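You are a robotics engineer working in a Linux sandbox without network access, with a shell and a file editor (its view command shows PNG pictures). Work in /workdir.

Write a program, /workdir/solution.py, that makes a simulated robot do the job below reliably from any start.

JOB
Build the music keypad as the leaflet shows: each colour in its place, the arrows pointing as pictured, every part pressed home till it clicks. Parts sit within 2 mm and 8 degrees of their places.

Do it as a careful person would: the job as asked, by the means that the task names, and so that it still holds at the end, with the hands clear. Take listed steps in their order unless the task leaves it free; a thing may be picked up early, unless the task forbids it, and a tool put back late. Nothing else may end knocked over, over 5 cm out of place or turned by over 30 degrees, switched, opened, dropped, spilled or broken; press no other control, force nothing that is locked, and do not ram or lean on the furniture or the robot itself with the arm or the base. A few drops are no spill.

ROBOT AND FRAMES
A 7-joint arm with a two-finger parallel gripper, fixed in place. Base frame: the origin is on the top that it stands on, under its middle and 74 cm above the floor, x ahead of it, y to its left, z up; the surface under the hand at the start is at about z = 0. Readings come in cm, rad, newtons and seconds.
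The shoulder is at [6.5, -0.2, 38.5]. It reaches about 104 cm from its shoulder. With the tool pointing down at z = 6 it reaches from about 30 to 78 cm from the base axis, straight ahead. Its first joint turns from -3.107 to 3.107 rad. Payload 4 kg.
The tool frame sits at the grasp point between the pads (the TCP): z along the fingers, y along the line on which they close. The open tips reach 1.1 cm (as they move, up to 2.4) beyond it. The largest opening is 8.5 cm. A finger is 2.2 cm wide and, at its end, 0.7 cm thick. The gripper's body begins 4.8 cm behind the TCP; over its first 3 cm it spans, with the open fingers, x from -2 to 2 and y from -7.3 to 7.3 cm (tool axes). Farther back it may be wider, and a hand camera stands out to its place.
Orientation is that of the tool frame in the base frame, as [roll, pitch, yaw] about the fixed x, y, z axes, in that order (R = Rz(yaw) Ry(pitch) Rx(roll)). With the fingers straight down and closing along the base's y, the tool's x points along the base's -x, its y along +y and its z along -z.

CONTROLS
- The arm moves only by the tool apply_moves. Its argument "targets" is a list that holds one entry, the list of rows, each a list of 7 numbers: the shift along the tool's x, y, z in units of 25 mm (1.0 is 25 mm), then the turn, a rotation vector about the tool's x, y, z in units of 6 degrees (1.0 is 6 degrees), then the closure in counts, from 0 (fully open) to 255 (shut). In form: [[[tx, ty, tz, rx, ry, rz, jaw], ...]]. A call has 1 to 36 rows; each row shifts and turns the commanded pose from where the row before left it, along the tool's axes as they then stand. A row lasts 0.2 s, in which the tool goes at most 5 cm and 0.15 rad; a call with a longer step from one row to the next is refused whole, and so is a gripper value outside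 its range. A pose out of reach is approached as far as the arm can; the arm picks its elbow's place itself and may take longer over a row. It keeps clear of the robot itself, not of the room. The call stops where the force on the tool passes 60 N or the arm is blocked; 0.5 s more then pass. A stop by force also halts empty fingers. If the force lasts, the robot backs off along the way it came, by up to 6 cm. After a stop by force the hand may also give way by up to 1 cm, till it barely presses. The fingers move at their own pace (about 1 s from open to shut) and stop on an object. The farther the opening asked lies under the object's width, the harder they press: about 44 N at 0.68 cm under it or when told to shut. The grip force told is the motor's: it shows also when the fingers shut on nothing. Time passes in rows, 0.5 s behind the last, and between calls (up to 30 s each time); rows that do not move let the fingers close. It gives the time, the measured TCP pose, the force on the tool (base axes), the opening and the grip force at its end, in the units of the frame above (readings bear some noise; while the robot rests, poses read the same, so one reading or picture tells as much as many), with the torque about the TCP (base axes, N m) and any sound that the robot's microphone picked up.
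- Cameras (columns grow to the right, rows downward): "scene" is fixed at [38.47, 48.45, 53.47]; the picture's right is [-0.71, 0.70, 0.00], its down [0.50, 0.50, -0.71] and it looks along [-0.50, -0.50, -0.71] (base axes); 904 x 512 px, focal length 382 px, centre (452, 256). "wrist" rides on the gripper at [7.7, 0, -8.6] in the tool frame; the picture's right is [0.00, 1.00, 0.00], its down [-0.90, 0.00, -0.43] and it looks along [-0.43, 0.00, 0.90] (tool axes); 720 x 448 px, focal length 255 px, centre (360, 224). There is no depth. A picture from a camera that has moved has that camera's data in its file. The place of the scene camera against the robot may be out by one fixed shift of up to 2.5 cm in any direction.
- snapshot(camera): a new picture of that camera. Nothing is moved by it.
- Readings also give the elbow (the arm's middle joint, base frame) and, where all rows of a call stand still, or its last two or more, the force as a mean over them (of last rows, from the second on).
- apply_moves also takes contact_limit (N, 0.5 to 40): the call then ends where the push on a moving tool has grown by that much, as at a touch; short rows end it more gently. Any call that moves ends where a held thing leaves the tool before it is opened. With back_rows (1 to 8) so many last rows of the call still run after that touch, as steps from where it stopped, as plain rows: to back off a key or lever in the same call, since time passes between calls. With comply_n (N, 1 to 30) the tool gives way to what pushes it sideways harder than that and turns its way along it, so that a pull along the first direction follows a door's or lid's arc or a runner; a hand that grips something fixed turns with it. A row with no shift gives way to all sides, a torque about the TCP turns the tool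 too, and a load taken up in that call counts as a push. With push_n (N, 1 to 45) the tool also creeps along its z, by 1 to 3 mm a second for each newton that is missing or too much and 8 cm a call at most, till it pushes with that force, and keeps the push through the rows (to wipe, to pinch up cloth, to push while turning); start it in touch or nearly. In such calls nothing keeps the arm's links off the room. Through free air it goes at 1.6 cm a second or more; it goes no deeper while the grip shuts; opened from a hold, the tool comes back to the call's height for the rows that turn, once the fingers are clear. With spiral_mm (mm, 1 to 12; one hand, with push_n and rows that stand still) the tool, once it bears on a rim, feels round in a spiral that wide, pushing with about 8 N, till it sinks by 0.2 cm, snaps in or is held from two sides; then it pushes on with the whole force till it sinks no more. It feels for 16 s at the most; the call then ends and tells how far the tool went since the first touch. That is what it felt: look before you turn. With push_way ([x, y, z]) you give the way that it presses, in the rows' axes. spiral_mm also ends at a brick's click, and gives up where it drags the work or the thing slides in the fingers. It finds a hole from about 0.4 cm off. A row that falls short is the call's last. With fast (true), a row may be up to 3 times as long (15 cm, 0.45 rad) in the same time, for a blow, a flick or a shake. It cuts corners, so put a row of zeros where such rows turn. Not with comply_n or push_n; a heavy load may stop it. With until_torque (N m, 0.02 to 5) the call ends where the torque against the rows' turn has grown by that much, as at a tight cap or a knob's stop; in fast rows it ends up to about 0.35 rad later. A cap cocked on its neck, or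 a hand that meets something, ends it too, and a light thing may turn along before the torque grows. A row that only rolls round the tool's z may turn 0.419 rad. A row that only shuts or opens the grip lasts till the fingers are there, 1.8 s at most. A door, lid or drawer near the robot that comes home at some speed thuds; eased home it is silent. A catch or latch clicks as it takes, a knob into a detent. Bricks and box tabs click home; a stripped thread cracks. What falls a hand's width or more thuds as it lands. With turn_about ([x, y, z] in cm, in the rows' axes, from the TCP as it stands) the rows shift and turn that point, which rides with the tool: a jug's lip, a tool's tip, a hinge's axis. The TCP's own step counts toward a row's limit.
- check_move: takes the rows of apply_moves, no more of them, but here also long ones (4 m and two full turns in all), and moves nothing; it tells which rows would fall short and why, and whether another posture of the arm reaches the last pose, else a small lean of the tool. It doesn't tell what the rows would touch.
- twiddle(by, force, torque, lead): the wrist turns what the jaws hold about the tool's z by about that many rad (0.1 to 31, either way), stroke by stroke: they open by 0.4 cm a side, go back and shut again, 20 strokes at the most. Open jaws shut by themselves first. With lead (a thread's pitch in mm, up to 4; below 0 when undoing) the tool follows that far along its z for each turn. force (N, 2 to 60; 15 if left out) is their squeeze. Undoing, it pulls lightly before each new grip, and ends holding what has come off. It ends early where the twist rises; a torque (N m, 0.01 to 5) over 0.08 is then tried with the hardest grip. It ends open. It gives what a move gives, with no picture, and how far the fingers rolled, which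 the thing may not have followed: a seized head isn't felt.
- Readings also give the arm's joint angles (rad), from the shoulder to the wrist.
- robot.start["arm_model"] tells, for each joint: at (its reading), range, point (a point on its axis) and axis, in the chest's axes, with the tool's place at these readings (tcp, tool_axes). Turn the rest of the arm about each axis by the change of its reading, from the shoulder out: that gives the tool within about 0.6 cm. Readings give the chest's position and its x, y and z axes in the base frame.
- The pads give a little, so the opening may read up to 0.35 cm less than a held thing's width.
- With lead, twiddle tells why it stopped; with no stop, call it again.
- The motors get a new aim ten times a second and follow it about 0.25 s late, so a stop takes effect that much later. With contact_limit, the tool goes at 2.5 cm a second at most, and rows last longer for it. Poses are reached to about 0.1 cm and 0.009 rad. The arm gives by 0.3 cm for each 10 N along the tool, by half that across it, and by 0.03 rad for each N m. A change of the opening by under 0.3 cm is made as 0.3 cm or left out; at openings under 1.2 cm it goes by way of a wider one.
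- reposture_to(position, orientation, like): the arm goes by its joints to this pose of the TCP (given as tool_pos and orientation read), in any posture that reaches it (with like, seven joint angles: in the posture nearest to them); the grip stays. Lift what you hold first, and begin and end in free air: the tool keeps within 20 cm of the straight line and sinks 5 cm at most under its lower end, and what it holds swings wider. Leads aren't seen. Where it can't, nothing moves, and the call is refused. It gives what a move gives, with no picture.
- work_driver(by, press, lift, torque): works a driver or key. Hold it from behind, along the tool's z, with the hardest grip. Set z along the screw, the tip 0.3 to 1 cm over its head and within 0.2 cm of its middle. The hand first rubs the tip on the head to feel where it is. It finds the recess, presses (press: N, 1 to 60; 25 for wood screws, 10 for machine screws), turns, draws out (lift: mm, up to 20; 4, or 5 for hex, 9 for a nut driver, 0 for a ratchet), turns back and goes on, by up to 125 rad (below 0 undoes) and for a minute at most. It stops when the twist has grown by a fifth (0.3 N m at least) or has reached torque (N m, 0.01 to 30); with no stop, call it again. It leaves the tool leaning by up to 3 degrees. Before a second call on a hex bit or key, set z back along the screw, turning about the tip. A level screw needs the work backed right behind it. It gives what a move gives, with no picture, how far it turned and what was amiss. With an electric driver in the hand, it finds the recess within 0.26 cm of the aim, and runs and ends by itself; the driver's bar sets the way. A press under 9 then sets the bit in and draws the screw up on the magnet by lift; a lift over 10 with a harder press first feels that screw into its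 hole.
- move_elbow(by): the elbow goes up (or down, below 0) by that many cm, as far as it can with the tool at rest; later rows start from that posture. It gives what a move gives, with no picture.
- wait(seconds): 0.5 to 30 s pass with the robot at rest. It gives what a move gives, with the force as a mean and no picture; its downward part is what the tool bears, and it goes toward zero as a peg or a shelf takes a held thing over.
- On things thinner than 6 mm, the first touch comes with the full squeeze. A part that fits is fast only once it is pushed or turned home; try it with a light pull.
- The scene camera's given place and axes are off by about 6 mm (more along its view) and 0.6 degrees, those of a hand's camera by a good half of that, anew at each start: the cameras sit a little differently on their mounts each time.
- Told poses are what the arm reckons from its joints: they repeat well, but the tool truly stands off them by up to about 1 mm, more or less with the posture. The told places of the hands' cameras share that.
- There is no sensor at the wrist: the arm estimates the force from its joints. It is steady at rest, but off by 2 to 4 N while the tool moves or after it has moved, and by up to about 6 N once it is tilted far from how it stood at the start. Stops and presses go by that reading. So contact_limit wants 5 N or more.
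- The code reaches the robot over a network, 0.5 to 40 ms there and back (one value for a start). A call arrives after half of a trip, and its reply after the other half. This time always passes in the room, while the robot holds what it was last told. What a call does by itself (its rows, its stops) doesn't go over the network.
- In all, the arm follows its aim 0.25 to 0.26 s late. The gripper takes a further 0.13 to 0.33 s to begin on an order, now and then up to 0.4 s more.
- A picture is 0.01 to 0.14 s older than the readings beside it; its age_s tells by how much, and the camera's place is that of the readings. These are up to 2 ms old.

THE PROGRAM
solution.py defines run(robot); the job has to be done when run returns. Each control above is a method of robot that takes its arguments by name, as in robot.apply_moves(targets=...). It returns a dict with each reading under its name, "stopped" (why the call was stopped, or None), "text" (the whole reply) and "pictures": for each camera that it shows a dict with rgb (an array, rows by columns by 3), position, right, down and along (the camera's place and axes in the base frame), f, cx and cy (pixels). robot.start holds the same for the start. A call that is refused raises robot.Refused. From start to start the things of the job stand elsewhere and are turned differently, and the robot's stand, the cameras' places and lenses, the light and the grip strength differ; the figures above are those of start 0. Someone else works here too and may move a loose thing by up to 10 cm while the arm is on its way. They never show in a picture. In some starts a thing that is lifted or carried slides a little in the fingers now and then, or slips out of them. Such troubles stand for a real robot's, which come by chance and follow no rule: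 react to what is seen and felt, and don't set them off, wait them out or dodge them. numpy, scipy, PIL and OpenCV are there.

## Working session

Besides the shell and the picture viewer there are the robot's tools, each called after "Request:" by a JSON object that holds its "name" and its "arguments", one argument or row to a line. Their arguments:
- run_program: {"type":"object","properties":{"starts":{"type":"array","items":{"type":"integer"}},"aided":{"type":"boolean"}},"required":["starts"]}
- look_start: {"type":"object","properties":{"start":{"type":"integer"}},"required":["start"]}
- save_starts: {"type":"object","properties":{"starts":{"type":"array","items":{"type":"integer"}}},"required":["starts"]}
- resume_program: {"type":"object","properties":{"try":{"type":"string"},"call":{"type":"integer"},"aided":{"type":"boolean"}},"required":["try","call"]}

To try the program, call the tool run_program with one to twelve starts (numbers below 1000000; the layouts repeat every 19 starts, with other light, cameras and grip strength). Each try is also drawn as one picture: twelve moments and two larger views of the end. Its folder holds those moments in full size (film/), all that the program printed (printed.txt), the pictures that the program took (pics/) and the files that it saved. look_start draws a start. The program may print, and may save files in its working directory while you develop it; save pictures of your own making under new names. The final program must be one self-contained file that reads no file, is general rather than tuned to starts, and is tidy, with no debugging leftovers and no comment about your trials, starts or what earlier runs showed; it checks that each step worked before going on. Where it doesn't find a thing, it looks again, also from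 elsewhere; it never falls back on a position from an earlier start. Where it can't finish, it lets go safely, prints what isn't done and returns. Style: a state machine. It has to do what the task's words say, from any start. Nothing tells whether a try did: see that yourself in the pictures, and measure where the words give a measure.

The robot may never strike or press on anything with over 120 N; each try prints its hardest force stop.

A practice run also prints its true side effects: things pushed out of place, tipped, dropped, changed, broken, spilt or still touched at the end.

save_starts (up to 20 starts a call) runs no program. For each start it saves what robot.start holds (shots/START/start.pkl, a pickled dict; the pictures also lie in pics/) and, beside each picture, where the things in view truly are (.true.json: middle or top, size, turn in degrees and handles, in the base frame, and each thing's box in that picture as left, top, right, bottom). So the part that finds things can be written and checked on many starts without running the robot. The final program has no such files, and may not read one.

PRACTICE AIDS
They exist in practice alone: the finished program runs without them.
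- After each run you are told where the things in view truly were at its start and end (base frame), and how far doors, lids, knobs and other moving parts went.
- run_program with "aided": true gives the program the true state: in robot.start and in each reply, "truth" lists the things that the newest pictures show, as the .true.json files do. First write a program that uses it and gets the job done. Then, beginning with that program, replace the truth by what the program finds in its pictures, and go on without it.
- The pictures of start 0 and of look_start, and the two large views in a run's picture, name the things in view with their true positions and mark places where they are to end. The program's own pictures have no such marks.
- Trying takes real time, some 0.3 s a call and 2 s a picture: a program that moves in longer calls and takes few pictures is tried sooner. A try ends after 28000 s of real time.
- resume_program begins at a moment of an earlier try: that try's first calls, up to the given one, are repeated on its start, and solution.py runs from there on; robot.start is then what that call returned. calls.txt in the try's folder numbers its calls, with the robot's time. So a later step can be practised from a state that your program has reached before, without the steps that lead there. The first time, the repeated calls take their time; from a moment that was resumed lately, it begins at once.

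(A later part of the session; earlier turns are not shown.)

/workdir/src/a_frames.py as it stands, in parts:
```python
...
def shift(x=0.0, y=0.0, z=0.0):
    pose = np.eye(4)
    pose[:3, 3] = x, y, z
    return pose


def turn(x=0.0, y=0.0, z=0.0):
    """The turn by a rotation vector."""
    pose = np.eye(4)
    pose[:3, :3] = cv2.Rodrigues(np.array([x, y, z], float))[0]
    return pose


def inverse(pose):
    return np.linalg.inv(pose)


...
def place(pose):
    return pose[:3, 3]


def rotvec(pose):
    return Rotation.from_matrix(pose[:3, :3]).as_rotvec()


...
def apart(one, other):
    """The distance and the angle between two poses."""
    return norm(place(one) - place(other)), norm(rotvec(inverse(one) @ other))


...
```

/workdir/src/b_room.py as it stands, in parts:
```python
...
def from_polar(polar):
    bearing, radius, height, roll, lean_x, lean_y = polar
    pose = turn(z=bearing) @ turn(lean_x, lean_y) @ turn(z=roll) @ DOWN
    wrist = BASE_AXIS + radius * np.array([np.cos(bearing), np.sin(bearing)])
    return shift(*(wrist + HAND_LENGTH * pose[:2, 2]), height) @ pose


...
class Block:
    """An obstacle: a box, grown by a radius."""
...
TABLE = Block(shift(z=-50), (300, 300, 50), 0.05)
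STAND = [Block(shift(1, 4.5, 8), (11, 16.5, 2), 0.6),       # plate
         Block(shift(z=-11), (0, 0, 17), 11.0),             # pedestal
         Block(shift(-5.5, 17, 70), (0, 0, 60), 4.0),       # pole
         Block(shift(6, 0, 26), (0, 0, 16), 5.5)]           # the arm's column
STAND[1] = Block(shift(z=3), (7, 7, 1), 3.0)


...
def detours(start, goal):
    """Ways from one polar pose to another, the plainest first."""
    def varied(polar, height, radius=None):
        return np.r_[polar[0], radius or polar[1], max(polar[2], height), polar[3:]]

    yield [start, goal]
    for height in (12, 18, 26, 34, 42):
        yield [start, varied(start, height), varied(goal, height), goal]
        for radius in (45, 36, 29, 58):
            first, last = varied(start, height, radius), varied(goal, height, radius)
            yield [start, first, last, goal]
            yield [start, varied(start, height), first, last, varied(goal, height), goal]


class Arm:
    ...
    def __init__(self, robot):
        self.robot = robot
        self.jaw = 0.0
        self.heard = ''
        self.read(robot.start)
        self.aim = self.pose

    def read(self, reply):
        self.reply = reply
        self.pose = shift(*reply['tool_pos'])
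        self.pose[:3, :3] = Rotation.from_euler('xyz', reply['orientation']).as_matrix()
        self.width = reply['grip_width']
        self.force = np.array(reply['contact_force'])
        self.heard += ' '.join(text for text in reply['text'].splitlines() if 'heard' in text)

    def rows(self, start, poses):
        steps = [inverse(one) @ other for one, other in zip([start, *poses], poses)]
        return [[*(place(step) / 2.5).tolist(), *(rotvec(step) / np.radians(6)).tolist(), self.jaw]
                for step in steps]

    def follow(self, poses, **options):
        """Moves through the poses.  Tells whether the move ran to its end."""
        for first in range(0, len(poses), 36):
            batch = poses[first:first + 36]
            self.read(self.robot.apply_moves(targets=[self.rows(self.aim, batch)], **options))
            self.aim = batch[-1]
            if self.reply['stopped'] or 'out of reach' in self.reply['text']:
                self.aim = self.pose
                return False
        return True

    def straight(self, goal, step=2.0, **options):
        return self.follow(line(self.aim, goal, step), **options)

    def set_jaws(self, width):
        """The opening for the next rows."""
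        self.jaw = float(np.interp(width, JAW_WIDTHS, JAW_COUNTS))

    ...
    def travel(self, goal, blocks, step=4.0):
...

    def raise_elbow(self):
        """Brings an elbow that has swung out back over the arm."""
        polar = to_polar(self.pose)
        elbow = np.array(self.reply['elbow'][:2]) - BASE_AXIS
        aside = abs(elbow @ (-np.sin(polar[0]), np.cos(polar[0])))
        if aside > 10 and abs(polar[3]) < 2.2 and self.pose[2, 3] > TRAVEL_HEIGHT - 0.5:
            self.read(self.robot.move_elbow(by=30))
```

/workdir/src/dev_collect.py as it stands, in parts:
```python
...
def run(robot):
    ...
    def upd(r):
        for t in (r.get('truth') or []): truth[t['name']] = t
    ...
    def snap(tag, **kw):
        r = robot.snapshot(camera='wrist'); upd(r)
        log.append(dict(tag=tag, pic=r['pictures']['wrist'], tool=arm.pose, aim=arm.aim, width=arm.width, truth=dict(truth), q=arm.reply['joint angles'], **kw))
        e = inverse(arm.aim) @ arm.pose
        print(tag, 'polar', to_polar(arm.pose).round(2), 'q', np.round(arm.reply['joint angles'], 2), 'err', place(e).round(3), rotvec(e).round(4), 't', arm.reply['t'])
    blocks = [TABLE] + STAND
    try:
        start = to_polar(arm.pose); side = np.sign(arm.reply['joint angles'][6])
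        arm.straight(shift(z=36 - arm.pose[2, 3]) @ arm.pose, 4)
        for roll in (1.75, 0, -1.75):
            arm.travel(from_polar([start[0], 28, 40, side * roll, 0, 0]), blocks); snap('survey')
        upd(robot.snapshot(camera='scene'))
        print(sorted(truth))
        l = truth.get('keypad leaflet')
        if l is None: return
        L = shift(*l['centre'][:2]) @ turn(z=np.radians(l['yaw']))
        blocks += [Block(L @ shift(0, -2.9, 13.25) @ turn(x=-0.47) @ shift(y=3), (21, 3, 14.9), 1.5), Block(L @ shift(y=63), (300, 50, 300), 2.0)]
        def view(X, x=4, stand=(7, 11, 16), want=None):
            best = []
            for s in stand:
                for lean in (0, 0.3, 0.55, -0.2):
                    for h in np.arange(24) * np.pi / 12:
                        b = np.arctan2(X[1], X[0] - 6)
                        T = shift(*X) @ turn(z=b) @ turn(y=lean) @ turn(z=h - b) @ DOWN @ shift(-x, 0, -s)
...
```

Request:
{"name": "run_program", "arguments": {
  "starts": [4]
}}

```text
start 4: the program ran to its end; ended at 39 s after 61 calls; force stops 0; side effects: none; picture: runs/013_start4/film.png
truly, at the start (base frame, cm): keypad case middle [37.4, 15.9, 1.4], turned 23.0 degrees; teal key cap middle [36.9, -5.9, 0.5], turned -69.0 degrees; red key switch middle [49.6, 9.2, 0.9], turned 99.0 degrees; white key cap middle [35.1, 5.1, 0.5], turned 148.0 degrees; yellow key switch middle [47.8, 21.8, 0.9], turned 99.0 degrees; pink key cap middle [49.5, 14.0, 0.5], turned 86.0 degrees; green key switch middle [55.2, 6.0, 0.9], turned 12.0 degrees; orange key cap middle [58.7, 15.1, 0.5], turned -83.0 degrees; volume knob middle [40.5, 2.9, 0.8], turned -34.0 degrees
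truly, at the end (base frame, cm): keypad case middle [37.4, 15.9, 1.4], turned 23.0 degrees; teal key cap middle [36.9, -5.9, 0.5], turned -69.0 degrees; red key switch middle [49.6, 9.2, 0.9], turned 99.0 degrees; white key cap middle [35.1, 5.1, 0.5], turned 148.0 degrees; yellow key switch middle [47.8, 21.8, 0.9], turned 99.0 degrees; pink key cap middle [49.5, 14.0, 0.5], turned 86.0 degrees; green key switch middle [55.2, 6.0, 0.9], turned 12.0 degrees; orange key cap middle [58.7, 15.1, 0.5], turned -83.0 degrees; volume knob middle [40.5, 2.9, 0.8], turned -34.0 degrees; switch holder middle [22.0, 14.2, 0.4], turned -4.0 degrees; keypad leaflet middle [47.9, 42.2, 13.3], turned -12.0 degrees
l [-0.028 -0.013]
x+.03 read-aim [-0.052  0.038 -0.06 ] cam-aim [-0.034  0.019 -0.011] [-0.      0.0004 -0.0001] image residual [-0.025 -0.013]
y+.03 read-aim [-0.052  0.008 -0.06 ] cam-aim [-0.033  0.    -0.011] [ 0.      0.0004 -0.    ] image residual [-0.028 -0.005]
y+.03 read-aim [-0.062 -0.022 -0.06 ] cam-aim [-0.034 -0.041 -0.011] [-0.      0.0004 -0.0001] image residual [-0.023 -0.015]
y+.03 read-aim [-0.062  0.068 -0.09 ] cam-aim [-0.033  0.047 -0.009] [-0.0003  0.0002 -0.0002] image residual [-0.004 -0.004]
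y+.03 read-aim [-0.062  0.018 -0.1  ] cam-aim [-0.036  0.008 -0.01 ] [-0.0001  0.0004 -0.0004] image residual [-0.006 -0.002]
y+.03 read-aim [-0.062 -0.012 -0.1  ] cam-aim [-0.035 -0.022 -0.01 ] [-0.0001  0.0003 -0.0003] image residual [-0.004 -0.002]
z-.3 read-aim [-0.032 -0.012 -0.03 ] cam-aim [-0.025 -0.034  0.041] [-0.0004  0.0004 -0.0002] image residual [-0.016 -0.018]
z-.3 read-aim [-0.022 -0.012 -0.05 ] cam-aim [-0.005 -0.028  0.007] [ 0.0003  0.0005 -0.0002] image residual [-0.007 -0.025]
z-.3 read-aim [-0.032 -0.012 -0.08 ] cam-aim [-0.036 -0.009 -0.023] [0.     0.001  0.0004] image residual [-0.039 -0.002]
z-.3 read-aim [-0.072 -0.012 -0.11 ] cam-aim [-0.018 -0.031 -0.032] [-0.0002  0.0011  0.0002] image residual [-0.005 -0.015]
z-.3 read-aim [-0.052 -0.012 -0.1  ] cam-aim [-0.024 -0.028 -0.033] [0.0003 0.0005 0.    ] image residual [-0.016 -0.023]
away read-aim [-0.052 -0.012 -0.02 ] cam-aim [-0.034 -0.017  0.056] [0.0003 0.0006 0.0002] image residual [-0.027 -0.   ]
back read-aim [-0.072 -0.042 -0.06 ] cam-aim [-0.067 -0.048  0.009] [ 0.0002 -0.0003  0.0001] image residual [-0.042 -0.026]
away read-aim [-0.022  0.068  0.   ] cam-aim [0.006 0.023 0.066] [ 0.0004  0.0004 -0.    ] image residual [-0.01  -0.045]
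back read-aim [-0.032  0.038 -0.11 ] cam-aim [-0.016  0.05  -0.028] [-0.0001 -0.0002  0.0002] image residual [-0.017  0.001]
away read-aim [-0.062 -0.002 -0.08 ] cam-aim [-0.028 -0.009 -0.014] [ 0.0003  0.0006 -0.0004] image residual [-0.033 -0.007]
back read-aim [-0.012 -0.022  0.02 ] cam-aim [ 0.01  -0.019  0.059] [ 0.0003 -0.0004 -0.0005] image residual [-0.011 -0.011]
rz read-aim [-0.092  0.058 -0.08 ] cam-aim [-0.054  0.03  -0.012] [0.     0.0005 0.003 ] image residual [ 0.001 -0.026]
rz read-aim [-0.092  0.058 -0.07 ] cam-aim [-0.044  0.03  -0.011] [0.     0.0004 0.0059] image residual [ 0.007 -0.026]
rz read-aim [-0.092  0.058 -0.08 ] cam-aim [-0.066  0.029 -0.018] [-0.0003  0.0002 -0.0001] image residual [-0.016 -0.034]
```

```bash
cd /workdir; cat $(ls -d runs/*_start4 | tail -1)/printed.txt | cut -c1-200
```

```text
there read-aim [-0.042 -0.002 -0.07 ] cam-aim [ 0.  0. -0.] [-0. -0. -0.] image residual [-0.  0.]
hold read-aim [-0.042 -0.012 -0.08 ] cam-aim [-0.001 -0.    -0.   ] [-0.      0.0001 -0.0001] image residual [-0.001  0.   ]
hold read-aim [-0.042 -0.012 -0.08 ] cam-aim [-0.002 -0.001 -0.   ] [-0.      0.0001 -0.0001] image residual [-0.003  0.   ]
x+.03 read-aim [-0.072 -0.012 -0.08 ] cam-aim [-0.032 -0.001 -0.   ] [-0.      0.0001 -0.0002] image residual [-0.001  0.003]
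x+.03 read-aim [-0.102 -0.012 -0.08 ] cam-aim [-0.062 -0.001 -0.   ] [-0.      0.0001 -0.0002] image residual [-0.002  0.003]
x+.03 read-aim [-0.012 -0.012 -0.09 ] cam-aim [-0.003  0.012 -0.003] [ 0.0002  0.0003 -0.0001] image residual [-0.009 -0.   ]
x+.03 read-aim [-0.042 -0.012 -0.09 ] cam-aim [-0.032  0.011 -0.002] [ 0.0002  0.0003 -0.    ] image residual [-0.009 -0.004]
x+.03 read-aim [-0.072 -0.012 -0.09 ] cam-aim [-0.062  0.011  0.008] [ 0.0002  0.0002 -0.0001] image residual [-0.011 -0.003]
x+.03 read-aim [-0.022  0.028 -0.06 ] cam-aim [-0.005  0.02  -0.012] [ 0.      0.0005 -0.0002] image residual [-0.028 -0.013]
x+.03 read-aim [-0.052  0.038 -0.06 ] cam-aim [-0.034  0.019 -0.011] [-0.      0.0004 -0.0001] image residual [-0.025 -0.013]
y+.03 read-aim [-0.052  0.008 -0.06 ] cam-aim [-0.033  0.    -0.011] [ 0.      0.0004 -0.    ] image residual [-0.028 -0.005]
y+.03 read-aim [-0.062 -0.022 -0.06 ] cam-aim [-0.034 -0.041 -0.011] [-0.      0.0004 -0.0001] image residual [-0.023 -0.015]
y+.03 read-aim [-0.062  0.068 -0.09 ] cam-aim [-0.033  0.047 -0.009] [-0.0003  0.0002 -0.0002] image residual [-0.004 -0.004]
y+.03 read-aim [-0.062  0.018 -0.1  ] cam-aim [-0.036  0.008 -0.01 ] [-0.0001  0.0004 -0.0004] image residual [-0.006 -0.002]
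y+.03 read-aim [-0.062 -0.012 -0.1  ] cam-aim [-0.035 -0.022 -0.01 ] [-0.0001  0.0003 -0.0003] image residual [-0.004 -0.002]
z-.3 read-aim [-0.032 -0.012 -0.03 ] cam-aim [-0.025 -0.034  0.041] [-0.0004  0.0004 -0.0002] image residual [-0.016 -0.018]
z-.3 read-aim [-0.022 -0.012 -0.05 ] cam-aim [-0.005 -0.028  0.007] [ 0.0003  0.0005 -0.0002] image residual [-0.007 -0.025]
z-.3 read-aim [-0.032 -0.012 -0.08 ] cam-aim [-0.036 -0.009 -0.023] [0.     0.001  0.0004] image residual [-0.039 -0.002]
z-.3 read-aim [-0.072 -0.012 -0.11 ] cam-aim [-0.018 -0.031 -0.032] [-0.0002  0.0011  0.0002] image residual [-0.005 -0.015]
z-.3 read-aim [-0.052 -0.012 -0.1  ] cam-aim [-0.024 -0.028 -0.033] [0.0003 0.0005 0.    ] image residual [-0.016 -0.023]
away read-aim [-0.052 -0.012 -0.02 ] cam-aim [-0.034 -0.017  0.056] [0.0003 0.0006 0.0002] image residual [-0.027 -0.   ]
back read-aim [-0.072 -0.042 -0.06 ] cam-aim [-0.067 -0.048  0.009] [ 0.0002 -0.0003  0.0001] image residual [-0.042 -0.026]
away read-aim [-0.022  0.068  0.   ] cam-aim [0.006 0.023 0.066] [ 0.0004  0.0004 -0.    ] image residual [-0.01  -0.045]
back read-aim [-0.032  0.038 -0.11 ] cam-aim [-0.016  0.05  -0.028] [-0.0001 -0.0002  0.0002] image residual [-0.017  0.001]
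away read-aim [-0.062 -0.002 -0.08 ] cam-aim [-0.028 -0.009 -0.014] [ 0.0003  0.0006 -0.0004] image residual [-0.033 -0.007]
back read-aim [-0.012 -0.022  0.02 ] cam-aim [ 0.01  -0.019  0.059] [ 0.0003 -0.0004 -0.0005] image residual [-0.011 -0.011]
rz read-aim [-0.092  0.058 -0.08 ] cam-aim [-0.054  0.03  -0.012] [0.     0.0005 0.003 ] image residual [ 0.001 -0.026]
rz read-aim [-0.092  0.058 -0.07 ] cam-aim [-0.044  0.03  -0.011] [0.     0.0004 0.0059] image residual [ 0.007 -0.026]
rz read-aim [-0.092  0.058 -0.08 ] cam-aim [-0.066  0.029 -0.018] [-0.0003  0.0002 -0.0001] image residual [-0.016 -0.034]
```

```bash
cd /workdir/src && python3 - <<'E'
s=open('b_room.py').read()
s=s.replace('''STAND = [Block(shift(1, 4.5, 8), (11, 16.5, 2), 0.6),       # plate
         Block(shift(z=-11), (0, 0, 17), 11.0),             # pedestal''','''STAND = [Block(shift(1, 4.5, 8), (11, 16.5, 2), 0.6),       # plate
         Block(shift(z=3), (7, 7, 1), 3.0),                 # pedestal''').replace('STAND[1] = Block(shift(z=3), (7, 7, 1), 3.0)\n','')
s=s.replace('''        for radius in (45, 36, 29, 58):
''','''        for radius in (45, 36, 58) + (29,) * (height < 20):
''')
a=s.index('    def follow(');b=s.index('    def straight(')
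s=s[:a]+'''    def follow(self, poses, pressing=False, **options):
        """Moves through the poses.  Tells whether the move ran to its end."""
        for first in range(0, len(poses), 36):
            batch = poses[first:first + 36]
            self.read(self.robot.apply_moves(targets=[self.rows(self.aim, batch)], **options))
            if self.reply['stopped'] or 'out of reach' in self.reply['text']:
                self.reset_aim()
                return False
            moved = apart(self.aim, batch[-1])[0] > 0.2
            self.aim = batch[-1]
            if moved and not pressing:
                self.correct_aim()
        return True

    def reset_aim(self):
        self.aim, self.samples = self.pose, 1

    def correct_aim(self):
        """Averages out the scatter of single moves in what is known of the commanded pose."""
        self.samples = min(self.samples + 1, 5)
        error = inverse(self.aim) @ self.pose
        self.aim = self.aim @ shift(*place(error) / self.samples) @ turn(*rotvec(error) / self.samples)

'''+s[b:]
s=s.replace('''        self.read(robot.start)
        self.aim = self.pose
''','''        self.read(robot.start)
        self.reset_aim()
''').replace('''> 0.5:
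            self.aim = self.pose
''','''> 0.5:
            self.reset_aim()
''').replace('aside > 10','aside > 12')
s=s.replace('''    def raise_elbow(self):''','''    def unfold(self, polar):
        """Goes to a high pose by the joints, into the plain posture with the elbow up."""
        goal = from_polar(polar)
        self.read(self.robot.reposture_to(
            position=place(goal).tolist(),
            orientation=Rotation.from_matrix(goal[:3, :3]).as_euler('xyz').tolist(),
            like=[float(polar[0]), 0.2, 0.0, 1.8, 0.0, 1.1, float(polar[3])]))
        self.reset_aim()

    def raise_elbow(self):''')
open('b_room.py','w').write(s)
s=open('dev_collect.py').read()
a=s.index("        arm.straight(shift(z=36");b=s.index("        upd(robot.snapshot(camera='scene'))")
s=s[:a]+'''        arm.straight(shift(z=35 - arm.pose[2, 3]) @ arm.pose, 4)
        arm.straight(shift(*(36 - start[1]) * np.array([np.cos(start[0]), np.sin(start[0]), 0])) @ arm.aim, 4)
        arm.set_jaws(0)
        arm.unfold([start[0], 36, 35, side * 1.9, 0, 0]); snap('survey')
        for roll in (0, -1.9):
            arm.travel(from_polar([start[0], 36, 35, side * roll, 0, 0]), blocks); snap('survey')
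'''+s[b:]
s=s.replace('''        print(sorted(truth))
        l = truth.get('keypad leaflet')
        if l is None: return
''','''        P = np.array([t['centre'][:2] for n, t in truth.items() if 'leaf' not in n]).mean(0); cb = np.arctan2(P[1], P[0] - 6)
        for db, roll in ((0.5, 1.6), (-0.5, -1.6)):
            arm.travel(from_polar([cb + db * (0.3 if truth.get('keypad leaflet') is None else 0.7), 36, 35, roll, 0, 0]), blocks); snap('extra')
        l = truth.get('keypad leaflet')
        if l is None: print('no leaflet'); return
''').replace('''        print(tag, 'polar',''','''        if tag != 'part': print(tag, 'polar',''')
open('dev_collect.py','w').write(s)
E
cat a_frames.py b_room.py dev_collect.py > ../solution.py
```

```text
(no output)
```

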